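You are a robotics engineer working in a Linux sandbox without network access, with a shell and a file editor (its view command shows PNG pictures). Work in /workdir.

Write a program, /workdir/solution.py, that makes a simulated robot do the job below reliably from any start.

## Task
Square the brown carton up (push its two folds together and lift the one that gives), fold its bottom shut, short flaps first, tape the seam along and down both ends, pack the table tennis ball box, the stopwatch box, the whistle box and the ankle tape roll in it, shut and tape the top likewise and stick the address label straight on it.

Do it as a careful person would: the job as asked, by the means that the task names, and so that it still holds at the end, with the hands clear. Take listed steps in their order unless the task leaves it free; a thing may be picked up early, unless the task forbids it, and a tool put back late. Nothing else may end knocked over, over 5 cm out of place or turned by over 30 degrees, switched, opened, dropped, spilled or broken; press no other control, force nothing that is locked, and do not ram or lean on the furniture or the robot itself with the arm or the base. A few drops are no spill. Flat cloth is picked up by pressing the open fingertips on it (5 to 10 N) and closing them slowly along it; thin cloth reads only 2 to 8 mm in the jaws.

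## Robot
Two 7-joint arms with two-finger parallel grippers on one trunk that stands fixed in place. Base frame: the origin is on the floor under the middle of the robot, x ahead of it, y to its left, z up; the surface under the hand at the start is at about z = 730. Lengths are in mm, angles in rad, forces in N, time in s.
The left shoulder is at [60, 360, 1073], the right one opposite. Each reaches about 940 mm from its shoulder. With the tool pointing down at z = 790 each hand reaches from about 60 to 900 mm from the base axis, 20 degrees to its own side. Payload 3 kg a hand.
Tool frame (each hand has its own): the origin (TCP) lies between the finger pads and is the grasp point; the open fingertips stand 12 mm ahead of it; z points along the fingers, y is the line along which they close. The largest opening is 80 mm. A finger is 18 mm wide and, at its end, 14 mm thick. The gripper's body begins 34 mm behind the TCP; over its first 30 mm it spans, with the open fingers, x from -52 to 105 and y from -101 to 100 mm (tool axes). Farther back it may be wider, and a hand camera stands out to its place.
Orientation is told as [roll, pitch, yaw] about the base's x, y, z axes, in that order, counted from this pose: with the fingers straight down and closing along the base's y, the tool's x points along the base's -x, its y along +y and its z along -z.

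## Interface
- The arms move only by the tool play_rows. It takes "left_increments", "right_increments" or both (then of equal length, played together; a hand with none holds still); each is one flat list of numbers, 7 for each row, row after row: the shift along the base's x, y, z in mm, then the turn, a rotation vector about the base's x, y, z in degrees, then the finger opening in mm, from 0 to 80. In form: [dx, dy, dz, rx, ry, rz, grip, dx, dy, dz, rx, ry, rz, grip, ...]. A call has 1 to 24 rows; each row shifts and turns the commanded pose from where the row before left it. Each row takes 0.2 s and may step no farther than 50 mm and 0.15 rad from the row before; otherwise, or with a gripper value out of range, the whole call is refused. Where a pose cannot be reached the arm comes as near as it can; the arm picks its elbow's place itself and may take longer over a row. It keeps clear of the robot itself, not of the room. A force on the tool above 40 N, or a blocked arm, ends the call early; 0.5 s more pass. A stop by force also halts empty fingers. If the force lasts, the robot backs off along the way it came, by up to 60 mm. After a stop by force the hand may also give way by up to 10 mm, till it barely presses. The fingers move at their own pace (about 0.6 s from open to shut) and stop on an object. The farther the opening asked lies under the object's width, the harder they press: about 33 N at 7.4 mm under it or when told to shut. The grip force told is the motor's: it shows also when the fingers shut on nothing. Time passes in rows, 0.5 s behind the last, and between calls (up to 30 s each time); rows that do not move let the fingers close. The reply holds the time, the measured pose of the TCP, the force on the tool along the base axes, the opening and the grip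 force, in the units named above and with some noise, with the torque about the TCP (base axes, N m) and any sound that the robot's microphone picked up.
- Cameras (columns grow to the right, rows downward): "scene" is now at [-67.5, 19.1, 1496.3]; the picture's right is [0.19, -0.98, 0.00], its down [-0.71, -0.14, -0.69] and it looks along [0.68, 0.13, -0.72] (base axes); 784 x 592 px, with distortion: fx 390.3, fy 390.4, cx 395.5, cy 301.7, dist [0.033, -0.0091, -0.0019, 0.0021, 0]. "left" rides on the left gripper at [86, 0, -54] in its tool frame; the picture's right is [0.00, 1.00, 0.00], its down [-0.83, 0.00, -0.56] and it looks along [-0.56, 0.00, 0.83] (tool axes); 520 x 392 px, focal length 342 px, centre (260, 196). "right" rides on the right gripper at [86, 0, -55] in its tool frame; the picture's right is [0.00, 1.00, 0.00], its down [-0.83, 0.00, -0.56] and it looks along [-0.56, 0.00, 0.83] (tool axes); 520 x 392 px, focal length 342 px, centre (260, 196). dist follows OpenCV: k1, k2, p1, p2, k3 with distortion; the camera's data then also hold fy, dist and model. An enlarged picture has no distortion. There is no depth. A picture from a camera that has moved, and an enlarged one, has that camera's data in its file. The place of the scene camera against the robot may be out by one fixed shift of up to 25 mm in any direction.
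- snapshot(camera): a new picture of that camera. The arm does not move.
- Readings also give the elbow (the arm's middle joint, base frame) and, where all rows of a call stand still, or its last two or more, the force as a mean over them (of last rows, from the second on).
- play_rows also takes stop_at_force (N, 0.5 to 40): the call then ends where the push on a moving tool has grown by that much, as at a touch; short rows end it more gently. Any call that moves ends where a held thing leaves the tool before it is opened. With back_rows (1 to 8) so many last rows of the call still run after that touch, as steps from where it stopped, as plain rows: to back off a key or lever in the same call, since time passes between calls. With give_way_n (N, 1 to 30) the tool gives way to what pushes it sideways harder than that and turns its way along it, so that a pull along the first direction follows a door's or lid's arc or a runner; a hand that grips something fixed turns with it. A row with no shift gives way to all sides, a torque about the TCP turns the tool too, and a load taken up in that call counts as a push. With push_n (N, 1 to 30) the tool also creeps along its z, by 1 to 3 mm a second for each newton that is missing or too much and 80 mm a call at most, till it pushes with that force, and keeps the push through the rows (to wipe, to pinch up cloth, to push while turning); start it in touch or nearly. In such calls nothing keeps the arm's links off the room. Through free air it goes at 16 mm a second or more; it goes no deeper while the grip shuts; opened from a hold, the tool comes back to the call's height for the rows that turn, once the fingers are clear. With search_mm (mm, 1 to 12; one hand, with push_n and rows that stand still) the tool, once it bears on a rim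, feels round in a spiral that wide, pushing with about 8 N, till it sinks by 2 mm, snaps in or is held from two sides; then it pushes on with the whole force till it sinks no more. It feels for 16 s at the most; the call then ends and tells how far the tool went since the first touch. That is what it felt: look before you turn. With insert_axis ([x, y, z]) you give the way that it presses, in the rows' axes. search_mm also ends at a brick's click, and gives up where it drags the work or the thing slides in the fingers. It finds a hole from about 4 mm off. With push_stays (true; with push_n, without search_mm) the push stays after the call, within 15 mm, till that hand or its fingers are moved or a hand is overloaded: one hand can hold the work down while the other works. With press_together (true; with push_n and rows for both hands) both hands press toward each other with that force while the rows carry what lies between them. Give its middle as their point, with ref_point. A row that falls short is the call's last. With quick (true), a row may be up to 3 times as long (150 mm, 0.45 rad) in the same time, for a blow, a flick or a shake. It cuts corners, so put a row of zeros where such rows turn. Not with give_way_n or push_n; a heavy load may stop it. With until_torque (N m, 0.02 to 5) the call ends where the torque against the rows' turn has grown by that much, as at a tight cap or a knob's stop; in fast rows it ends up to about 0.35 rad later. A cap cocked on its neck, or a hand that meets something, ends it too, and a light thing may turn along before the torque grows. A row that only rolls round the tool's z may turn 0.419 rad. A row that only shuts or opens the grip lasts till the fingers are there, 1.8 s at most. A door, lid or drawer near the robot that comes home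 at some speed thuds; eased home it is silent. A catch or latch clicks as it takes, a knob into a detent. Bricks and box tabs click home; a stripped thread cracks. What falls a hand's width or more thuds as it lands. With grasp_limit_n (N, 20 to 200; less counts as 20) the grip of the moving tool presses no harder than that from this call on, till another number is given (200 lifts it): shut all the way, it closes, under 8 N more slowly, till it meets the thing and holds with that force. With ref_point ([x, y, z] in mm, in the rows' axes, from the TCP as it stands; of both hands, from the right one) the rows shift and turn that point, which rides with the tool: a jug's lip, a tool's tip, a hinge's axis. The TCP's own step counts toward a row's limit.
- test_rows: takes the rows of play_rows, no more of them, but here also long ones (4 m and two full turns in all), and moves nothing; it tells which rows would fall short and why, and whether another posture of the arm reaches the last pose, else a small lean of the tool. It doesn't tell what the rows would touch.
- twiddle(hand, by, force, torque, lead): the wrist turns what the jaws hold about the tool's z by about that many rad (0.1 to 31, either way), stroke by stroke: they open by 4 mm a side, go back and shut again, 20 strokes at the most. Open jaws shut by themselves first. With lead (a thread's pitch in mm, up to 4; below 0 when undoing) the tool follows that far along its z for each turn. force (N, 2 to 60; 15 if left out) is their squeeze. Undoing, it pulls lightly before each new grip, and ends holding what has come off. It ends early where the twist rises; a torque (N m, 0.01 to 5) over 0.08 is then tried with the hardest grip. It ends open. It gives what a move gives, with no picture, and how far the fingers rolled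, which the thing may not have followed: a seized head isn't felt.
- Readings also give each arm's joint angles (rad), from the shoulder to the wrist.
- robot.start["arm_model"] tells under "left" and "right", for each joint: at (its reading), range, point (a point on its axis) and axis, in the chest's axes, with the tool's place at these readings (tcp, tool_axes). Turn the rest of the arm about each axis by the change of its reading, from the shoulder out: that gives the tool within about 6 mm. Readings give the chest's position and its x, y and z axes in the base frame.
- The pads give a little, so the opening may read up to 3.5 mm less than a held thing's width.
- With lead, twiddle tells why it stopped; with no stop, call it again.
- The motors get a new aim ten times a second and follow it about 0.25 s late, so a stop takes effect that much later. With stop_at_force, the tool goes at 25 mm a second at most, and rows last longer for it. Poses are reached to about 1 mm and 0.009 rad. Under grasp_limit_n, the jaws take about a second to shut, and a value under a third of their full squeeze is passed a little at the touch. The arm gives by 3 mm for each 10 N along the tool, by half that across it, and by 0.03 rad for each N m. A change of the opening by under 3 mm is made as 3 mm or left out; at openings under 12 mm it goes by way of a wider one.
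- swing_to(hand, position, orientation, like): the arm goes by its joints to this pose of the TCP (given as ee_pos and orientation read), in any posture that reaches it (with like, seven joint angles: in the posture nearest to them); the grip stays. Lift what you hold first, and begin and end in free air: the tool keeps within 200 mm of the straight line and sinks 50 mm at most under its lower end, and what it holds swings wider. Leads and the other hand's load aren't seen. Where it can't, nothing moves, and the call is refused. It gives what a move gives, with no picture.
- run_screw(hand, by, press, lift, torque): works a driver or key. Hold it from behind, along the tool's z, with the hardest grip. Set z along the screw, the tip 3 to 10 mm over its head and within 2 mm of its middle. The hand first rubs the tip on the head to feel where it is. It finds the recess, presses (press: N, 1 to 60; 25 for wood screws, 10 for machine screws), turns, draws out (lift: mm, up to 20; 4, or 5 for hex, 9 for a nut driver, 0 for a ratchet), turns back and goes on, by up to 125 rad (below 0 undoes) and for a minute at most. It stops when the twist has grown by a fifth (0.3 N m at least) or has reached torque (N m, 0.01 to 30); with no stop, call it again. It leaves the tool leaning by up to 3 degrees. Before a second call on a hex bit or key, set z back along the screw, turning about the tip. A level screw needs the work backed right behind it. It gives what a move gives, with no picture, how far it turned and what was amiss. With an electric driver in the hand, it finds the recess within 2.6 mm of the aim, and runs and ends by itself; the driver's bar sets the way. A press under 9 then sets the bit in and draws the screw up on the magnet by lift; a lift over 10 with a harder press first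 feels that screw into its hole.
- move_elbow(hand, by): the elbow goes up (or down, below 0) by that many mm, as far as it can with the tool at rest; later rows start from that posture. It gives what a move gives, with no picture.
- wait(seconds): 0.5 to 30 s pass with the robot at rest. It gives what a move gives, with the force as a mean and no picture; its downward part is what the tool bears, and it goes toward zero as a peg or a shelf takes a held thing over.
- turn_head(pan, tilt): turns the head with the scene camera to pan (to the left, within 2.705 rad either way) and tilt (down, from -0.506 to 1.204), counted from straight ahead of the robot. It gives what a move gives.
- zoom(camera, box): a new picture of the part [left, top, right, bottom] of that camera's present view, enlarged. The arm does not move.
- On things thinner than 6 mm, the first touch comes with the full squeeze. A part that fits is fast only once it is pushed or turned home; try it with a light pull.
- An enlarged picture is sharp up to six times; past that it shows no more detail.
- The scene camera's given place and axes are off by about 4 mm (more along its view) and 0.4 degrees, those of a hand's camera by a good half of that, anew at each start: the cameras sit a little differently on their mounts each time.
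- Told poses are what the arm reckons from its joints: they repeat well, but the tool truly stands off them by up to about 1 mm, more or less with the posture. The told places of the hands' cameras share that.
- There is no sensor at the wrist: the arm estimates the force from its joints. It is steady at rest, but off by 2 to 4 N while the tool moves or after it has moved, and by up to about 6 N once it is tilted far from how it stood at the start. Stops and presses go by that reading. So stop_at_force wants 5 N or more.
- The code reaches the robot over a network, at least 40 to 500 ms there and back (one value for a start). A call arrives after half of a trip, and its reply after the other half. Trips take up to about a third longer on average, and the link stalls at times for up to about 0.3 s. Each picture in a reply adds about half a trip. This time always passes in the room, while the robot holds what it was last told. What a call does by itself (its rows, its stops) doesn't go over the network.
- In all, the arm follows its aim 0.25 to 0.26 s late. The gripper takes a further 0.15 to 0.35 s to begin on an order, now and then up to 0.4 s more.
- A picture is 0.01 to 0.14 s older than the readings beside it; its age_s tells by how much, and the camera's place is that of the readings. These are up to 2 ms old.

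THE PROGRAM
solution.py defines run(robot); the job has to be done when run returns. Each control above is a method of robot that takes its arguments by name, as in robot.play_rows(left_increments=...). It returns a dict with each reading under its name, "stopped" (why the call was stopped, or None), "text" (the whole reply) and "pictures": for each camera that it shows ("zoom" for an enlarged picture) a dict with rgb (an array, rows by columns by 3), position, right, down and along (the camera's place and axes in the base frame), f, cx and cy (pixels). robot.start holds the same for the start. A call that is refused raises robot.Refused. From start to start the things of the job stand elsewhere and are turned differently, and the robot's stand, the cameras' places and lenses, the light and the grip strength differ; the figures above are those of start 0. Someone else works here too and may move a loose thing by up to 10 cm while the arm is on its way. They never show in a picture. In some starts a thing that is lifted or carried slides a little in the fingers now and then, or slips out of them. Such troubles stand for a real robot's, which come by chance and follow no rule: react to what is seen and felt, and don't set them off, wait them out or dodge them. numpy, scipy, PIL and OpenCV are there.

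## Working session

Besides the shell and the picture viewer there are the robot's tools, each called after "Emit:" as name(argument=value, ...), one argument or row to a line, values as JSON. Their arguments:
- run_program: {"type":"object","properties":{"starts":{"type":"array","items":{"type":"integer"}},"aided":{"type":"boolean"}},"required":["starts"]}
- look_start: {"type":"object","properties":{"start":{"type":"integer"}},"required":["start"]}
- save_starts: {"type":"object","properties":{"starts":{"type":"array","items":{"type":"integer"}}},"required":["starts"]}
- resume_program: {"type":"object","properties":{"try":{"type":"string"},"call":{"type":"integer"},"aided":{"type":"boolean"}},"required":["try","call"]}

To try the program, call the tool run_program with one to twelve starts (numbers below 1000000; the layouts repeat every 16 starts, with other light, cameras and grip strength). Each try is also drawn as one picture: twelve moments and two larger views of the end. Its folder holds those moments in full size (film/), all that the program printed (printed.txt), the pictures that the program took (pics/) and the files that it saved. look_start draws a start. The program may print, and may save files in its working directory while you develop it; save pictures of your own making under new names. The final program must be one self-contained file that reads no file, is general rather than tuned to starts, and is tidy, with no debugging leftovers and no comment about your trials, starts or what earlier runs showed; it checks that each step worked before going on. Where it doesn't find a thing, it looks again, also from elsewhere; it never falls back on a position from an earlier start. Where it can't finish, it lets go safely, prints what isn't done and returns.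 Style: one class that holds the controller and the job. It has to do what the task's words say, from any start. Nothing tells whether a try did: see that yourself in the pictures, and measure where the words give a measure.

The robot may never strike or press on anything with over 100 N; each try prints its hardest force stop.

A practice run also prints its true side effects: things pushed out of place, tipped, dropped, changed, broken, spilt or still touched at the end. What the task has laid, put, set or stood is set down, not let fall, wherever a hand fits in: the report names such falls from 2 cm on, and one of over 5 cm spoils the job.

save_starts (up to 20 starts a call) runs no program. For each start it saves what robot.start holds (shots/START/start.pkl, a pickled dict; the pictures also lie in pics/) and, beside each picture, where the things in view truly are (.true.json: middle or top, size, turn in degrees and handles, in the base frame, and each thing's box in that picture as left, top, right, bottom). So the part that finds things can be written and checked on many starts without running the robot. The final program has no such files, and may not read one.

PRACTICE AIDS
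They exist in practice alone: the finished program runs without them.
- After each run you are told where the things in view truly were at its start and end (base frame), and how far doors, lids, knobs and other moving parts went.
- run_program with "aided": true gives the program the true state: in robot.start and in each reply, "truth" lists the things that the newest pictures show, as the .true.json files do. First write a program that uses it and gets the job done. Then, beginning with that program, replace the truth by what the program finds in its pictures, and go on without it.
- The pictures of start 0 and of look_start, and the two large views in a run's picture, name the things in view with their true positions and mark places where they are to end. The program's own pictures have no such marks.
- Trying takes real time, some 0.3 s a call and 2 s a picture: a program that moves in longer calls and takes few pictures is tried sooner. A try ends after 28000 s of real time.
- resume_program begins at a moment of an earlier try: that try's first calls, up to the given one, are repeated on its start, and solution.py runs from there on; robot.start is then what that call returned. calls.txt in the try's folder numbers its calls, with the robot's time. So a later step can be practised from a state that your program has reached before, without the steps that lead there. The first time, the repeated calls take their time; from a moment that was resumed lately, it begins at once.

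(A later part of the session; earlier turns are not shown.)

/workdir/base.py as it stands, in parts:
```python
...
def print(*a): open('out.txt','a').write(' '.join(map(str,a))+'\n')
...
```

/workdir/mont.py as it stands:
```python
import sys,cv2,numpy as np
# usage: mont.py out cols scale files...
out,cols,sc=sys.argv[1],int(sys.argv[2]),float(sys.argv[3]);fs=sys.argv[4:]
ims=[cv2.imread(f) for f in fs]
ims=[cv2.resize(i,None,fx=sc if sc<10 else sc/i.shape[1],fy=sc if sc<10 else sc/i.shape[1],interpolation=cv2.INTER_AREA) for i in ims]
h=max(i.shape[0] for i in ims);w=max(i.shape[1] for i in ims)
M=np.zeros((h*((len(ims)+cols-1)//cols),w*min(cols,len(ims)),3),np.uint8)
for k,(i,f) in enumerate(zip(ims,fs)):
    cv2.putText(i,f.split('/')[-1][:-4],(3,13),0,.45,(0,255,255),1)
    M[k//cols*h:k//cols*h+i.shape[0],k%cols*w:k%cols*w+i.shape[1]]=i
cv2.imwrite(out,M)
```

```bash
cd /workdir; D=$(ls -d runs/*|tail -1); cut -c1-120 $D/out.txt | tail -66; python3 mont.py v/m.png 4 .5 $(ls $D/pics/*zoom.png | tail -4)
```

```text
L [675. 108. 747.] e [-0.4 -0.5  4.5] 0.5 F [-4.4, 1.9, 10.8] w 0.0 ey 275 q567 [-0.2  0.6  0.5]
R [ 641. -158.  749.] e [-0.2  0.4  6.6] 0.1 F [-4.5, -2.0, 14.4] w 0.0 ey -277 q567 [-0.   0.5  0.4]
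L [623. 113. 747.] e [2.5 0.3 4.5] 0.6 F [4.9, -1.4, 8.0] w 0.0 ey 277 q567 [-0.2  0.5  0.5]
R [ 657. -153.  749.] e [ 1.7 -0.2  6.6] 0.3 F [1.2, -1.3, 9.7] w 0.0 ey -275 q567 [-0.   0.5  0.4]
L [623. 113. 851.] e [-1.2  0.2 -0.2] 0.2 F [-0.6, -1.4, 2.6] w 0.0 ey 292 q567 [-0.1  0.7  0.5]
R [ 657. -153.  853.] e [-0.9 -0.6  1.1] 0.2 F [1.0, 0.3, -1.8] w 0.0 ey -288 q567 [-0.   0.7  0.4]
   T 7.8 C@[620, 59, 732]y-75.0t0 bB=0 bT=0 bW=178 fB=0 fT=0 lB=0 lT=0 lW=2 rB=-0
L [623. 113. 747.] e [-0.2 -0.2  4.5] 0.3 F [-2.3, 0.0, 10.7] w 0.0 ey 276 q567 [-0.2  0.5  0.5]
R [ 657. -153.  749.] e [-0.5 -0.2  6.8] 0.1 F [-3.2, -2.0, 11.0] w 0.0 ey -275 q567 [-0.   0.5  0.4]
L [632. 113. 747.] e [ 1.1 -1.1  4.6] 0.4 F [-1.4, -2.0, 9.4] w 0.0 ey 276 q567 [-0.2  0.5  0.5]
R [ 598. -153.  749.] e [2.7 0.4 6.6] 0.4 F [8.0, 1.2, 8.1] w 0.0 ey -273 q567 [-0.   0.4  0.4]
L [632. 113. 851.] e [-1.2  0.6 -0.4] 0.2 F [-0.8, -3.8, -1.0] w 0.0 ey 291 q567 [-0.1  0.7  0.5]
R [ 598. -153.  853.] e [-1.6 -0.9  0.3] 0.2 F [0.6, 0.1, -1.0] w 0.0 ey -292 q567 [-0.   0.6  0.4]
   T 14.3 C@[620, 60, 732]y-89.0t0 bB=0 bT=0 bW=178 fB=0 fT=0 lB=0 lT=0 lW=2 rB=-0
{'name': 'brown carton', 'centre': [620.0, 60.0, 732.0], 'size': [220.0, 101.0, 4.0], 'yaw': -89.0, 'tilt': 0, 'foot_top
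   T 18.4 lW=2
L [600. 168. 745.] e [ 0.6 11.5 -0.9] 0.9 F [1.1, 23.1, -0.4] w 25.8 ey 356 q567 [-0.4  0.4 -1. ]
R [ 600. -208.  771.] e [  0.4 -10.2   1.9] 0.9 F [1.4, -21.4, -0.1] w 26.0 ey -345 q567 [-0.1  0.4 -1.3]
   T 21.2 lW=10
L [600. 131. 793.] e [0.3 4.1 1.1] 0.5 F [0.6, 8.3, -1.2] w 26.0 ey 458 q567 [-0.2  0.3 -1.4]
R [ 600. -172.  878.] e [ 0.1 -3.6  4. ] 0.4 F [2.3, -6.5, 5.6] w 26.0 ey -455 q567 [ 0.5  0.5 -1.9]
   T 25.0 lW=79
L [600.  69. 890.] e [1.5 6.  0.4] 0.5 F [-0.7, 9.8, -1.9] w 25.8 ey 343 q567 [ 1.4  0.9 -2.4]
R [ 600. -109.  890.] e [ 1.2 -6.6  1.2] 0.6 F [2.3, -13.5, 1.2] w 26.3 ey -515 q567 [ 0.7  0.5 -2.1]
   T 30.2 lW=135
L [605.  67. 959.] e [ 2.3  7.1 -0.2] 0.3 F [-0.4, 11.4, -0.3] w 26.0 ey 359 q567 [ 1.3  1.3 -1.6]
R [ 608. -107.  962.] e [ 1.9 -7.6 -0.3] 0.4 F [1.5, -16.1, -0.1] w 26.0 ey -499 q567 [ 0.8  1.  -1.4]
   T 33.0 lW=135
   T 33.0 C@[567, -16, 891]y-127.0t61 bB=0 bW=45 fB=0 lB=0 lT=0 lW=135 rB=-0 rT=-0 rW=135
L [611.  66. 881.] e [2.  7.8 0.1] 0.2 F [-1.0, 10.3, 0.9] w 26.0 ey 367 q567 [ 1.4  1.5 -1. ]
R [ 615. -106.  881.] e [ 1.4 -7.9  0.8] 0.4 F [3.0, -16.0, 3.2] w 26.0 ey -500 q567 [ 0.9  1.1 -0.9]
   T 36.1 lW=135
   T 36.1 C@[538, -16, 861]y-136.0t90 bB=0 bW=45 fB=0 lB=0 lT=0 lW=135 rB=-0 rT=-0 rW=135
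L [596.  83. 881.] e [-0.1 -0.5  0.8] 0.3 F [-1.4, -4.2, 0.4] w 26.0 ey 371 q567 [ 1.4  1.5 -1. ]
R [ 630. -123.  881.] e [-1.6 -0.3  0.6] 0.1 F [1.2, -0.2, -1.1] w 26.0 ey -499 q567 [ 0.9  1.2 -0.8]
   T 37.5 lW=128
L [580.  92. 881.] e [-0.2  0.3  0.8] 0.2 F [0.3, -3.4, -0.8] w 26.0 ey 375 q567 [ 1.4  1.5 -1.1]
R [ 647. -132.  881.] e [-1.3 -0.2  1.2] 0.2 F [1.6, -2.6, -0.7] w 26.0 ey -497 q567 [ 0.9  1.2 -0.8]
   T 38.5 lW=118
L [562.  99. 881.] e [-0.5 -0.5  0.7] 0.3 F [1.2, -3.3, 0.5] w 26.0 ey 378 q567 [ 1.4  1.5 -1.1]
R [ 665. -139.  881.] e [-1.1 -0.2  1.4] 0.2 F [1.5, -2.1, 0.5] w 25.8 ey -493 q567 [ 0.8  1.2 -0.8]
   T 39.6 lW=108
L [543. 102. 881.] e [-0.1 -0.1  0.9] 0.2 F [-1.7, -3.7, 0.9] w 26.0 ey 379 q567 [ 1.4  1.5 -1.1]
R [ 684. -142.  881.] e [-1.1  0.1  1.7] 0.2 F [1.6, -0.3, 0.6] w 26.0 ey -487 q567 [ 0.8  1.2 -0.7]
   T 40.6 lW=100
L [524. 102. 881.] e [-0.2 -0.6  1. ] 0.3 F [-0.7, -4.3, 2.1] w 26.0 ey 379 q567 [ 1.4  1.5 -1.2]
R [ 703. -142.  881.] e [-1.8  0.7  0.8] 0.2 F [1.9, -1.8, 1.1] w 26.0 ey -478 q567 [ 0.8  1.3 -0.7]
   T 41.6 lW=95
L [519. 108. 881.] e [-0.  -0.7  1.3] 0.3 F [0.5, -5.2, 1.5] w 26.0 ey 381 q567 [ 1.4  1.5 -1.2]
R [ 708. -148.  881.] e [-1.4  0.1  1.3] 0.2 F [0.9, -1.4, 0.2] w 26.0 ey -478 q567 [ 0.8  1.3 -0.7]
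   T 42.5 lW=95
   T 42.5 C@[523, -22, 861]y-94.0t90 bB=0 bW=85 fB=0 lB=0 lT=0 lW=95 rB=-0 rT=-0 rW=95
L [ 519.  123. 1031.] e [ 0.1 -0.9  0.6] 0.3 F [-0.4, -3.6, -0.4] w 26.0 ey 372 q567 [ 1.4  1.6 -0.9]
R [ 698. -163. 1031.] e [-1.2 -0.8  1.4] 0.1 F [1.7, -1.1, -0.2] w 26.0 ey -492 q567 [ 0.9  1.3 -0.6]
   T 44.1 C@[523, -22, 861]y-94.0t90 bB=0 bW=85 fB=0 lB=0 lT=0 lW=95 rB=-0 rT=-0 rW=95
```

View /workdir/v/m.png

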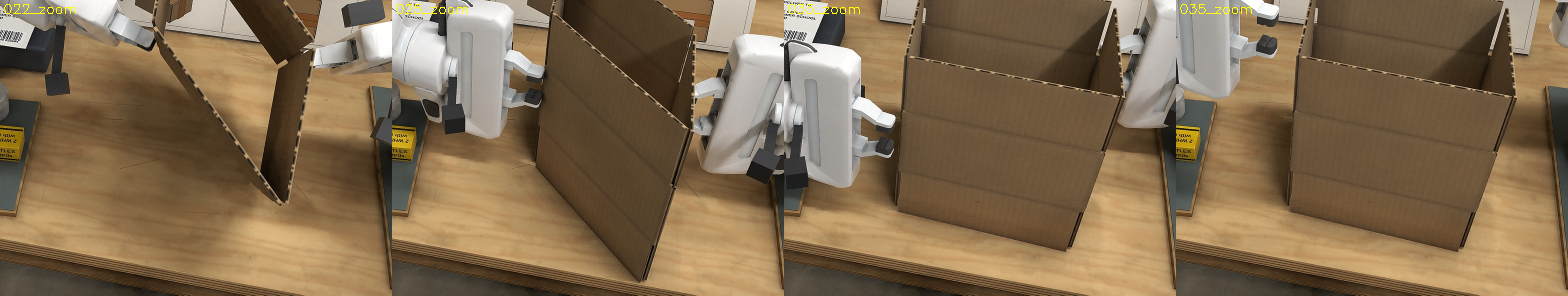

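```bash
cd /workdir && cat base.py && ls runs
```

```text
import json, pickle, time
import numpy as np, cv2
from scipy.spatial.transform import Rotation as Rot
def print(*a): open('out.txt','a').write(' '.join(map(str,a))+'\n')
DOWN=np.diag([-1.,1.,-1.])
HANDS=('left','right')
def V(*a): return np.array(a,float)
def unit(v):
    v=np.asarray(v,float);return v/np.linalg.norm(v)
def rot(axis,deg):
    if isinstance(axis,str): axis={'x':(1,0,0),'y':(0,1,0),'z':(0,0,1)}[axis]
    return Rot.from_rotvec(unit(axis)*np.radians(deg)).as_matrix()
def sin(d): return np.sin(np.radians(d))
def cos(d): return np.cos(np.radians(d))
def frame(z,x):
    z=unit(z);x=np.asarray(x,float);x=unit(x-z*(x@z));return np.column_stack([x,np.cross(z,x),z])
def at(point,R,local): return np.array(point,float)-R@np.array(local,float),R
CAMP=np.array([86,0,-54.5]);CAMA=unit([-.562,0,.827])
def campose(target,along,right,dist):
    along=unit(along);right=unit(np.array(right)-along*(along@np.array(right,float)))
    Rc=np.column_stack([right,np.cross(along,right),along])
    Rt=np.column_stack([[0,1,0],np.cross(CAMA,[0,1,0]),CAMA])
    R=Rc@Rt.T
    return np.array(target)-along*dist-R@CAMP,R
def proj(p,P):
    d=np.asarray(P,float)-np.array(p['position'])
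    z=d@np.array(p['along']);x=d@np.array(p['right'])/z;y=d@np.array(p['down'])/z
    return np.stack([p['f']*x+p['cx'],p['f']*y+p['cy']],-1)
SH={'brown carton ':'','brown carton':'C',' bottom flap':'B',' top flap':'T',' wall':'W','front':'f','back':'b','left':'l','right':'r'}
class B:
    def __init__(s,robot):
        s.r=robot;s.last=robot.start;s.T={};s.cmd={};s.t0=time.time();s.scene=None
        s.g={h:(0. if robot.start[h+'_finger_force']>8 else float(np.clip(robot.start[h+'_gripper_width'],0,80))) for h in HANDS}
        for h in HANDS:s.sync(h)
        s.took(robot.start)
    def took(s,r):
        for t in r.get('truth') or []: s.T[t['name']]=t
        if 'left_ee_pos' in r: s.last=r
        pickle.dump({k:v for k,v in r.items() if k!='pictures'},open('log.pkl','ab'))
        s.res=r;return r
    def pos(s,h): return np.array(s.last[h+'_ee_pos'],float)
    def R(s,h): return Rot.from_euler('xyz',s.last[h+'_orientation']).as_matrix()@DOWN
    def F(s,h): return np.array(s.last[h+'_force'],float)
    def sync(s,h): s.cmd[h]=(s.pos(h),s.R(h))
    def go(s,left=None,right=None,v=40,w=8,hold=0,quiet=False,**kw):
        paths={h:(p if isinstance(p,list) else [p]) for h,p in (('left',left),('right',right)) if p is not None}
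        N=max(len(p) for p in paths.values());rows={h:[] for h in paths}
        for k in range(N):
            seg={}
            for h,p in paths.items():
                q=p[min(k,len(p)-1)];p0,R0=s.cmd[h]
                p1=p0 if q[0] is None else np.array(q[0],float);R1=R0 if len(q)<2 or q[1] is None else q[1]
                if len(q)>2:s.g[h]=float(q[2])
                seg[h]=(p1-p0,np.degrees(Rot.from_matrix(R1@R0.T).as_rotvec()));s.cmd[h]=(p1,R1)
            n=int(max(1,*[np.ceil(max(np.linalg.norm(d)/v,np.linalg.norm(o)/w)-1e-6) for d,o in seg.values()]))
            for h,(d,o) in seg.items(): rows[h]+=[[*(d/n),*(o/n),s.g[h]]]*n
        for h in rows: rows[h]+=[[0]*6+[s.g[h]]]*hold
        n=len(next(iter(rows.values())));want=dict(s.cmd)
        for i in range(0,n,24):
            s.took(s.r.play_rows(**{h+'_increments':[float(x) for r in rows[h][i:i+24] for x in r] for h in rows},**kw))
            extra=[l for l in s.last['text'].split('\n') if not l.startswith(('t:','left_','right_','chest','head','left joints','right joints','truth','stops so far'))]
            if extra: print('   !',' | '.join(extra)[:300])
            if s.last['stopped'] or 'out of reach' in s.last['text']:
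                for h in rows:s.sync(h)
                if 'stop_at_force' not in kw: s.see();raise Exception('stopped')
                break
        for h in rows:
            p,R=want[h];e=s.pos(h)-p;a=np.degrees(Rot.from_matrix(R@s.R(h).T).magnitude())
            if not quiet or np.linalg.norm(e)>4 or a>2: print(h[0].upper(),p.round(0),'e',e.round(1),round(a,1),'F',s.last[h+'_force'],'w',s.last[h+'_gripper_width'],'ey',round(s.last[h+'_elbow'][1]),'q567',np.round(s.last[h+'_joint angles'][4:],1))
        return not s.last['stopped']
    def tr(s,keys=('brown carton',)):
        o=[]
        for t in s.res.get('truth') or []:
            if any(k in t['name'] for k in keys) and 'inside' not in t['name']:
                n=t['name']
                for a,b in SH.items(): n=n.replace(a,b)
                o.append(f"{n}={t['now']:.0f}" if 'now' in t else f"{n}@{[int(x) for x in t.get('centre',t.get('top'))]}y{t.get('yaw')}t{t.get('tilt')}")
        print('   T',s.last['t'],' '.join(sorted(o)))
    def see(s,P=(600,0,800),half=260,keys=('brown carton',)):
        if s.scene is None: s.scene=s.r.start['pictures'].get('scene') or s.r.snapshot(camera='scene')['pictures']['scene']
        c=proj(s.scene,P);k=half*s.scene['f']/np.linalg.norm(np.array(P)-s.scene['position'])
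        s.took(s.r.zoom(camera='scene',box=[int(c[0]-k),int(c[1]-k*.755),int(c[0]+k),int(c[1]+k*.755)]));s.tr(keys)
    def snap(s,h): s.took(s.r.snapshot(camera=h));return s.res['pictures'][h]
def presspose(side,P,roll,tau,pre,g):
    """side +1 left; P point on the wall; roll: camera direction about +y from up; tau>0: camera side nearer the wall"""
    n=V(0,-side,0);cd=rot('y',roll)@V(0,0,1)
    R=frame(n*cos(tau)-cd*sin(tau),cd);e=8*np.sign(tau)
    return (*at(P+cd*e+n*pre,R,[e,0,11.5]),g)
def flip(b,c0,c1,off,rolls,taus,lift,g,lean=0):
    """c0,c1 carton centres; off contact offset from centre at the start"""
    def both(s,pre,up=0):
        a=(rolls[1]-rolls[0])*s;c=c0+(c1-c0)*s+rot('y',a)@off+V(0,lean*(1-s),up)
        return [presspose(k,c+V(0,113.5*k,0),rolls[0]+a,taus[0]+(taus[1]-taus[0])*s,pre,g) for k in (1,-1)]
    def go(*a,**k):
        ps=[both(*x) for x in a];b.go(left=[p[0] for p in ps],right=[p[1] for p in ps],**k);b.tr()
    go((0,-25,60));go((0,-15));go((0,5),v=6);b.see()
    go(*[(s,5,lift(s)) for s in np.linspace(0,.5,6)],v=20);b.see()
    go(*[(s,5,lift(s)) for s in np.linspace(.6,1,5)],v=20)
    go((1,5,0),v=8);b.see()
    go((1,-20,0),v=8);go((1,-30,100));b.see()


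def align(b,c0,yaw0,c1,yaw1=0):
    def both(s,z):
        M=rot('z',(yaw1-yaw0)*(s-.5));c=c0+(c1-c0)*s
        return [(V(*c,752+z-k)+M@V(0,k*134,0),DOWN,0) for k in (1,-1)]
    def go(ps,**k): b.go(left=[p[0] for p in ps],right=[p[1] for p in ps],**k)
    go([both(0,100),both(0,15)],quiet=True);go([both(0,-4)],v=8)
    go([both(s,-4) for s in np.linspace(0,1,8)],v=15);go([both(1,100)]);b.see(keys=('carton',))
def square(b,X0=615,Y0=-20,X=620,Y=-20):
    G=26;OFF=-20
    def hands(A,C,pre,tl,tr,M=np.eye(3)):
        d=unit(C-A)
        RL=M@frame([0,-sin(tl),-cos(tl)],[0,1,-1]);RR=M@frame([0,sin(tr),-cos(tr)],[0,-1,-1])
        return (*at(A+d*pre,RL,[-9,0,11]),G),(*at(C-d*pre,RR,[-9,0,11]),G)
    def pose(al,be,pre,tl,tr,dz=0):
        A=V(0,220*cos(al),220*sin(al));C=V(0,-160*cos(be),160*sin(be));o=V(X0+OFF,Y0-(A[1]+C[1])/2,733.7+dz)
        return hands(A+o,C+o,pre,tl,tr)
    def go(ps,**k):
        b.go(left=[p[0] for p in ps],right=[p[1] for p in ps],**k);b.tr(('left wall',))
        if b.last['left_elbow'][1]>420:b.took(b.r.move_elbow(hand='left',by=100))
    go([pose(0,2,-6,6,6,150),pose(0,2,-6,6,6,15)],quiet=True)
    go([pose(0,2,-6,6,6),pose(0,2,8,6,6),pose(0,5,10,6,6),pose(0,10,11,6,6)],v=5)
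    go([pose(*x) for x in ((0,20,9,6,12),(0,30,7,6,20),(0,40,6,6,25),(3,48,5,10,30),(8,56,4,20,35),(14,64,4,32,42))],v=10)
    go([pose(al,be,3,t,t) for al,be,t in ((19,71,42),(24,76,50),(30,81,56),(38,85,60),(46.6,88.4,64))],v=12)
    def rolled(a,z,pre=4,t=75,th=135):
        M=rot('y',a);c=V(X0+OFF+(X-X0-OFF)*a/90,Y,730+z);h=V(0,110*sin(th),-80-110*cos(th))
        return hands(c+M@h,c-M@h,pre,t,t,M)
    go([rolled(a,12+163.5*cos(a)+150.5*sin(a),t=64+a/6) for a in range(0,46,9)],v=20);b.see()
    go([rolled(a,12+163.5*cos(a)+150.5*sin(a),t=64+a/6) for a in range(54,91,9)]+[rolled(90,151,t=79)],v=15);b.see()
    for th in (125,115,105,95,85):
        go([rolled(90,151,0,79,th)],v=10)
    go([rolled(90,151,-8,79,85)],v=10);b.see()
    b.go(left=(b.cmd['left'][0]+[0,15,150],),right=(b.cmd['right'][0]+[-10,-15,150],));b.see()
002_start0
003_start0
004_start1
005_start1
006_start1
007_start1
008_start1
009_start1
010_start1
011_start1
012_start1
013_start1
```

```bash
cd /workdir && cat kin.py geo.py top.py mont.py && tail -60 solution.py && cat runs/013_start1/calls.txt | cut -c1-200 && ls runs/013_start1 runs/013_start1/*/
```

```text
import numpy as np
from scipy.spatial.transform import Rotation as Rot
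class Arm:
    def __init__(s,m,chest=(0,0,1073.)):
        s.at=np.array(m['at']);s.rng=np.array(m['range']);s.pt=np.array(m['point'])+chest
        s.ax=np.array(m['axis']);s.ax/=np.linalg.norm(s.ax,axis=1)[:,None]
        s.tcp=np.array(m['tcp'])+chest;s.R0=Rot.from_matrix(np.array(m['tool_axes']).T).as_matrix()
    def fk(s,q):
        Rs=Rot.from_rotvec(s.ax*(q-s.at)[:,None]).as_matrix();R=np.eye(3);t=np.zeros(3);P=np.zeros((7,3));A=P.copy()
        for i in range(7):
            P[i]=R@s.pt[i]+t;A[i]=R@s.ax[i];R=R@Rs[i];t=P[i]-R@s.pt[i]
        return R@s.tcp+t,R@s.R0,P,A
    def jac(s,q,p1,R1):
        p,R,P,A=s.fk(q)
        return np.vstack([np.cross(A,p-P).T/1000,A.T]),np.r_[(p1-p)/1000,Rot.from_matrix(R1@R.T).as_rotvec()]
    def ik(s,q,p,R,n=30):
        q=np.array(q,float)
        for i in range(n):
            J,e=s.jac(q,p,R)
            if np.abs(e).max()<1e-4:return q,True
            d=J.T@np.linalg.solve(J@J.T+1e-5*np.eye(6),e);d*=min(1,.3/np.abs(d).max())
            q=np.clip(q+d,*s.rng.T)
        return q,False
import json,numpy as np
def cam(f): return json.load(open(f))
def ray(p,uv):
    d=np.array(p['along'])+np.array(p['right'])*(uv[0]-p['cx'])/p['f']+np.array(p['down'])*(uv[1]-p['cy'])/p['f']
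    return np.array(p['position']),d/np.linalg.norm(d)
def onz(p,uv,z):
    o,d=ray(p,uv);return o+d*(z-o[2])/d[2]
def tri(*a):
    A=0;b=0
    for p,uv in a:
        o,d=ray(p,uv);M=np.eye(3)-np.outer(d,d);A=A+M;b=b+M@o
    return np.linalg.solve(A,b)
import pickle,numpy as np,cv2
def proj(p,P):
    d=np.asarray(P,float)-np.array(p['position'])
    z=d@np.array(p['along']);x=d@np.array(p['right'])/z;y=d@np.array(p['down'])/z
    if p.get('dist') is not None:
        k1,k2,p1,p2,k3=p['dist'];r=x*x+y*y;k=1+k1*r+k2*r*r+k3*r**3
        x,y=x*k+2*p1*x*y+p2*(r+2*x*x),y*k+p1*(r+2*y*y)+2*p2*x*y
    return np.stack([p['f']*x+p['cx'],p.get('fy',p['f'])*y+p['cy']],-1)
def top(p,z=735,x0=300,x1=1200,y0=-700,y1=700,s=3.):
    X,Y=np.meshgrid(np.arange(x1,x0,-s),np.arange(y1,y0,-s),indexing='ij')
    uv=proj(p,np.stack([X,Y,X*0+z],-1)).astype(np.float32)
    return cv2.remap(p['rgb'],uv[...,0],uv[...,1],cv2.INTER_LINEAR)
if __name__=='__main__':
    ims=[top(pickle.load(open(f'shots/{s}/start.pkl','rb'))['pictures']['scene']) for s in range(16)]
    cv2.imwrite('v/tops.png',np.vstack([np.hstack(ims[i*4:i*4+4]) for i in range(4)])[...,::-1])
import sys,cv2,numpy as np
# usage: mont.py out cols scale files...
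out,cols,sc=sys.argv[1],int(sys.argv[2]),float(sys.argv[3]);fs=sys.argv[4:]
ims=[cv2.imread(f) for f in fs]
ims=[cv2.resize(i,None,fx=sc if sc<10 else sc/i.shape[1],fy=sc if sc<10 else sc/i.shape[1],interpolation=cv2.INTER_AREA) for i in ims]
h=max(i.shape[0] for i in ims);w=max(i.shape[1] for i in ims)
M=np.zeros((h*((len(ims)+cols-1)//cols),w*min(cols,len(ims)),3),np.uint8)
for k,(i,f) in enumerate(zip(ims,fs)):
    cv2.putText(i,f.split('/')[-1][:-4],(3,13),0,.45,(0,255,255),1)
    M[k//cols*h:k//cols*h+i.shape[0],k%cols*w:k%cols*w+i.shape[1]]=i
cv2.imwrite(out,M)
        c=proj(s.scene,P);k=half*s.scene['f']/np.linalg.norm(np.array(P)-s.scene['position'])
        s.took(s.r.zoom(camera='scene',box=[int(c[0]-k),int(c[1]-k*.755),int(c[0]+k),int(c[1]+k*.755)]));s.tr(keys)
    def snap(s,h): s.took(s.r.snapshot(camera=h));return s.res['pictures'][h]
def presspose(side,P,roll,tau,pre,g):
    """side +1 left; P point on the wall; roll: camera direction about +y from up; tau>0: camera side nearer the wall"""
    n=V(0,-side,0);cd=rot('y',roll)@V(0,0,1)
    R=frame(n*cos(tau)-cd*sin(tau),cd);e=8*np.sign(tau)
    return (*at(P+cd*e+n*pre,R,[e,0,11.5]),g)
def flip(b,c0,c1,off,rolls,taus,lift,g,lean=0):
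    """c0,c1 carton centres; off contact offset from centre at the start"""
    def both(s,pre,up=0):
        a=(rolls[1]-rolls[0])*s;c=c0+(c1-c0)*s+rot('y',a)@off+V(0,lean*(1-s),up)
        return [presspose(k,c+V(0,113.5*k,0),rolls[0]+a,taus[0]+(taus[1]-taus[0])*s,pre,g) for k in (1,-1)]
    def go(*a,**k):
        ps=[both(*x) for x in a];b.go(left=[p[0] for p in ps],right=[p[1] for p in ps],**k);b.tr()
    go((0,-25,60));go((0,-15));go((0,5),v=6);b.see()
    go(*[(s,5,lift(s)) for s in np.linspace(0,.5,6)],v=20);b.see()
    go(*[(s,5,lift(s)) for s in np.linspace(.6,1,5)],v=20)
    go((1,5,0),v=8);b.see()
    go((1,-20,0),v=8);go((1,-30,100));b.see()


def align(b,c0,yaw0,c1,yaw1=0):
    def both(s,z):
        M=rot('z',(yaw1-yaw0)*(s-.5));c=c0+(c1-c0)*s
        return [(V(*c,752+z-k)+M@V(0,k*134,0),DOWN,0) for k in (1,-1)]
    def go(ps,**k): b.go(left=[p[0] for p in ps],right=[p[1] for p in ps],**k)
    go([both(0,100),both(0,15)],quiet=True);go([both(0,-4)],v=8)
    go([both(s,-4) for s in np.linspace(0,1,8)],v=15);go([both(1,100)]);b.see(keys=('carton',))
def square(b,X0=615,Y0=-20,X=620,Y=-20):
    G=26;OFF=-20
    def hands(A,C,pre,tl,tr,M=np.eye(3)):
        d=unit(C-A)
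        RL=M@frame([0,-sin(tl),-cos(tl)],[0,1,-1]);RR=M@frame([0,sin(tr),-cos(tr)],[0,-1,-1])
        return (*at(A+d*pre,RL,[-9,0,11]),G),(*at(C-d*pre,RR,[-9,0,11]),G)
    def pose(al,be,pre,tl,tr,dz=0):
        A=V(0,220*cos(al),220*sin(al));C=V(0,-160*cos(be),160*sin(be));o=V(X0+OFF,Y0-(A[1]+C[1])/2,733.7+dz)
        return hands(A+o,C+o,pre,tl,tr)
    def go(ps,**k):
        b.go(left=[p[0] for p in ps],right=[p[1] for p in ps],**k);b.tr(('left wall',))
        if b.last['left_elbow'][1]>420:b.took(b.r.move_elbow(hand='left',by=100))
    go([pose(0,2,-6,6,6,150),pose(0,2,-6,6,6,15)],quiet=True)
    go([pose(0,2,-6,6,6),pose(0,2,8,6,6),pose(0,5,10,6,6),pose(0,10,11,6,6)],v=5)
    go([pose(*x) for x in ((0,20,9,6,12),(0,30,7,6,20),(0,40,6,6,25),(3,48,5,10,30),(8,56,4,20,35),(14,64,4,32,42))],v=10)
    go([pose(al,be,3,t,t) for al,be,t in ((19,71,42),(24,76,50),(30,81,56),(38,85,60),(46.6,88.4,64))],v=12)
    def rolled(a,z,pre=4,t=75,th=135):
        M=rot('y',a);c=V(X0+OFF+(X-X0-OFF)*a/90,Y,730+z);h=V(0,110*sin(th),-80-110*cos(th))
        return hands(c+M@h,c-M@h,pre,t,t,M)
    go([rolled(a,12+163.5*cos(a)+150.5*sin(a),t=64+a/6) for a in range(0,46,9)],v=20);b.see()
    go([rolled(a,12+163.5*cos(a)+150.5*sin(a),t=64+a/6) for a in range(54,91,9)]+[rolled(90,151,t=79)],v=15);b.see()
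    for th in (125,115,105,95,85):
        go([rolled(90,151,0,79,th)],v=10)
    go([rolled(90,151,-8,79,85)],v=10);b.see()
    b.go(left=(b.cmd['left'][0]+[0,15,150],),right=(b.cmd['right'][0]+[-10,-15,150],));b.see()
def run(robot):
    b=B(robot)
    align(b,V(658,-25),0,V(640,-20),15)
    align(b,V(640,-20),15,V(615,-20))
    c=b.T['brown carton']['centre'];print(b.T['brown carton'])
    square(b,c[0],c[1]-80)
1 3.0 s play_rows
2 4.2 s play_rows
3 6.5 s play_rows
4 7.8 s play_rows
5 8.0 s zoom
6 9.6 s play_rows
7 10.9 s play_rows
8 13.1 s play_rows
9 14.3 s play_rows
10 14.4 s zoom
11 18.4 s play_rows
12 21.2 s play_rows
13 25.0 s play_rows
14 27.2 s move_elbow
15 30.2 s play_rows
16 33.0 s play_rows
17 33.2 s zoom
18 36.1 s play_rows
19 36.2 s zoom
20 37.5 s play_rows
21 38.5 s play_rows
22 39.6 s play_rows
23 40.6 s play_rows
24 41.6 s play_rows
25 42.5 s play_rows
26 42.6 s zoom
27 44.1 s play_rows
28 44.2 s zoom
runs/013_start1:
calls.txt
film
film.png
log.pkl
out.txt
pics
printed.txt
solution.py

runs/013_start1/film/:
00_0s.png
01_6s.png
02_6s.png
03_13s.png
04_18s.png
05_25s.png
06_25s.png
07_30s.png
08_36s.png
09_42s.png
10_42s.png
11_44s.png

runs/013_start1/pics/:
000_left.json
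000_left.png
000_right.json
000_right.png
000_scene.json
000_scene.png
006_zoom.json
006_zoom.png
012_zoom.json
012_zoom.png
022_zoom.json
022_zoom.png
025_zoom.json
025_zoom.png
033_zoom.json
033_zoom.png
035_zoom.json
035_zoom.png
```

View /workdir/runs/013_start1/film.png

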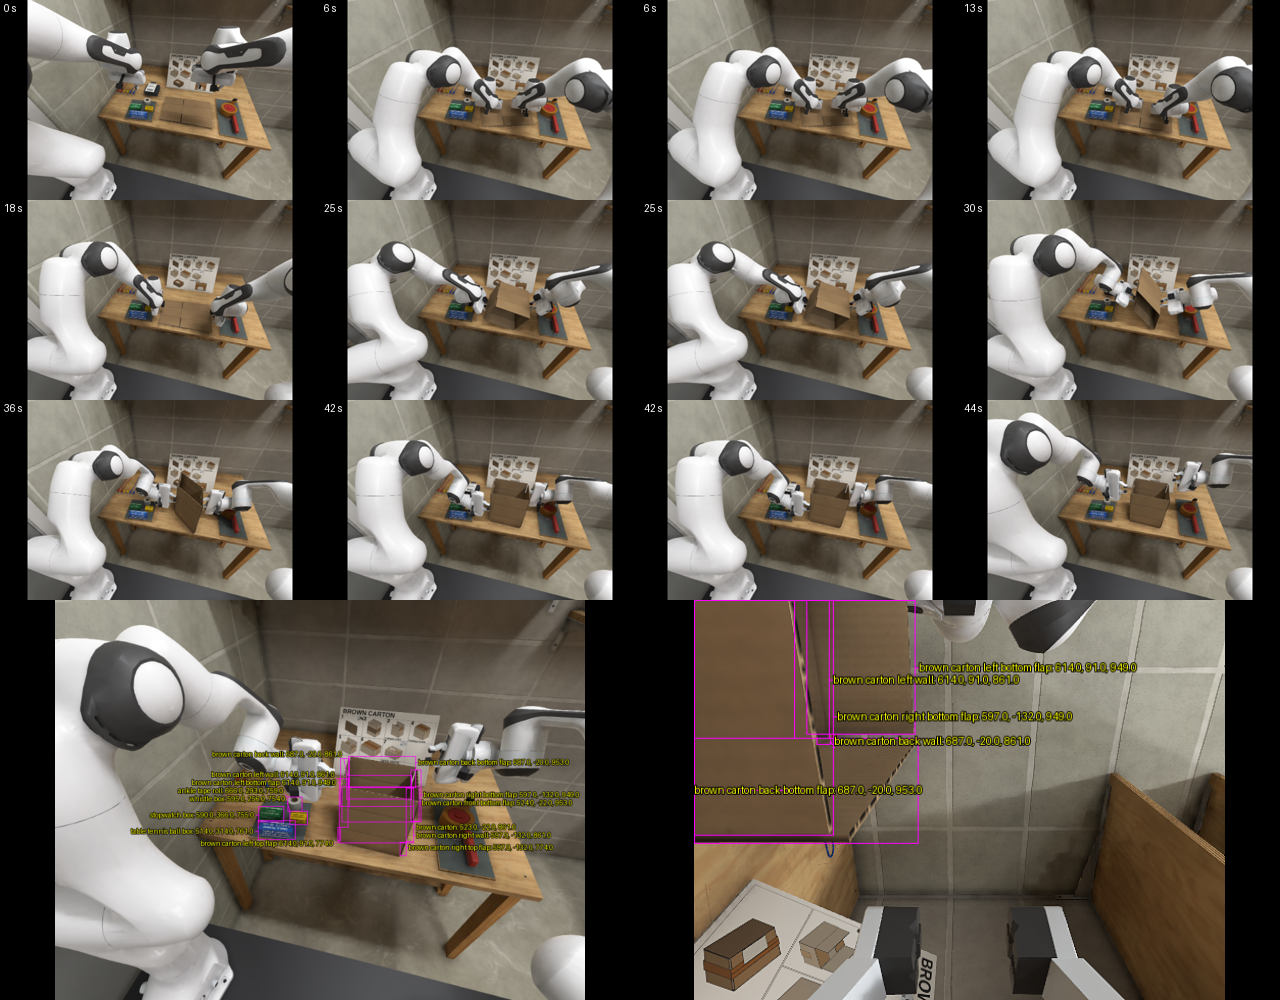

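```bash
cd /workdir && ls v && python3 -c "
import pickle
f=open('runs/013_start1/log.pkl','rb')
rs=[]
try:
    while 1: rs.append(pickle.load(f))
except EOFError: pass
for t in rs[0]['truth']: print(t)
"
```

```text
m.png
starts0.png
starts1.png
starts2.png
starts3.png
tops.png
{'name': 'brown carton', 'centre': [658.0, 55.0, 732.0], 'size': [220.0, 101.0, 4.0], 'yaw': -90.0, 'tilt': 0, 'foot_top_z': [730.0, 733.0]}
{'name': 'table tennis ball box', 'centre': [514.0, 314.0, 761.0], 'size': [125.0, 42.0, 42.0], 'yaw': 95.0, 'tilt': 0, 'foot_top_z': [740.0, 782.0]}
{'name': 'brown carton inside', 'top': [613.0, 55.0, 813.0], 'size': [208.0, 148.0], 'yaw': -90.0}
{'name': 'stopwatch box', 'centre': [590.0, 366.0, 755.0], 'size': [85.0, 52.0, 30.0], 'yaw': 95.0, 'tilt': 0, 'foot_top_z': [740.0, 770.0]}
{'name': 'whistle box', 'centre': [595.0, 256.0, 754.0], 'size': [60.0, 40.0, 28.0], 'yaw': 95.0, 'tilt': 0, 'foot_top_z': [740.0, 768.0]}
{'name': 'ankle tape roll', 'centre': [666.0, 293.0, 759.0], 'size': [54.0, 54.0, 38.0], 'yaw': 95.0, 'tilt': 0, 'foot_top_z': [740.0, 778.0]}
{'name': 'address label', 'centre': [797.0, 295.0, 805.0], 'size': [76.0, 114.0, 0.0], 'yaw': -90.0, 'tilt': 0, 'foot_top_z': [804.0, 806.0]}
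{'name': 'gear board', 'centre': [589.0, 321.0, 735.0], 'size': [210.0, 210.0, 10.0], 'yaw': 95.0, 'tilt': 0, 'foot_top_z': [730.0, 740.0]}
{'name': 'brown carton back bottom flap', 'centre': [567.0, -105.0, 741.0], 'handles': [[534.0, -141.0, 741.0]], 'moves': 'turns', 'axis': [0.0, -1.0, 0.0], 'pivot': [607.0, -105.0, 741.0], 'now': 0.0, 'shut_open': [90.0, 0.0]}
{'name': 'brown carton right bottom flap', 'centre': [571.0, -135.0, 735.0], 'handles': [[538.0, -109.0, 734.0]], 'moves': 'turns', 'axis': [0.0, 1.0, -0.03], 'pivot': [611.0, -135.0, 735.0], 'now': -0.0, 'shut_open': [90.0, 0.0]}
{'name': 'brown carton back wall', 'centre': [658.0, -105.0, 741.0], 'moves': 'turns', 'axis': [-1.0, 0.0, 0.0], 'pivot': [658.0, -215.0, 739.0], 'now': 178.0, 'shut_open': [90.0, 0.0]}
{'name': 'brown carton front bottom flap', 'centre': [567.0, 55.0, 732.0], 'handles': [[534.0, 91.0, 732.0]], 'moves': 'turns', 'axis': [0.0, 1.0, 0.0], 'pivot': [607.0, 55.0, 732.0], 'now': 0.0, 'shut_open': [90.0, 0.0]}
{'name': 'brown carton left bottom flap', 'centre': [571.0, 85.0, 738.0], 'handles': [[538.0, 59.0, 739.0]], 'moves': 'turns', 'axis': [0.0, -1.0, 0.03], 'pivot': [611.0, 85.0, 738.0], 'now': 0.0, 'shut_open': [90.0, 0.0]}
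{'name': 'brown carton back top flap', 'centre': [749.0, -105.0, 741.0], 'handles': [[782.0, -105.0, 741.0]], 'moves': 'turns', 'axis': [0.0, 1.0, 0.0], 'pivot': [709.0, -105.0, 741.0], 'now': 0.0, 'shut_open': [90.0, 0.0]}
{'name': 'brown carton left wall', 'centre': [658.0, 85.0, 738.0], 'moves': 'turns', 'axis': [-1.0, 0.0, 0.0], 'pivot': [658.0, 5.0, 739.0], 'now': 2.0, 'shut_open': [90.0, 0.0]}
{'name': 'red tape gun', 'centre': [661.0, -335.0, 769.0], 'size': [307.0, 125.0, 58.0], 'yaw': 0.0, 'tilt': 0, 'foot_top_z': [740.0, 798.0], 'handles': [[568.0, -352.0, 769.0]]}
```

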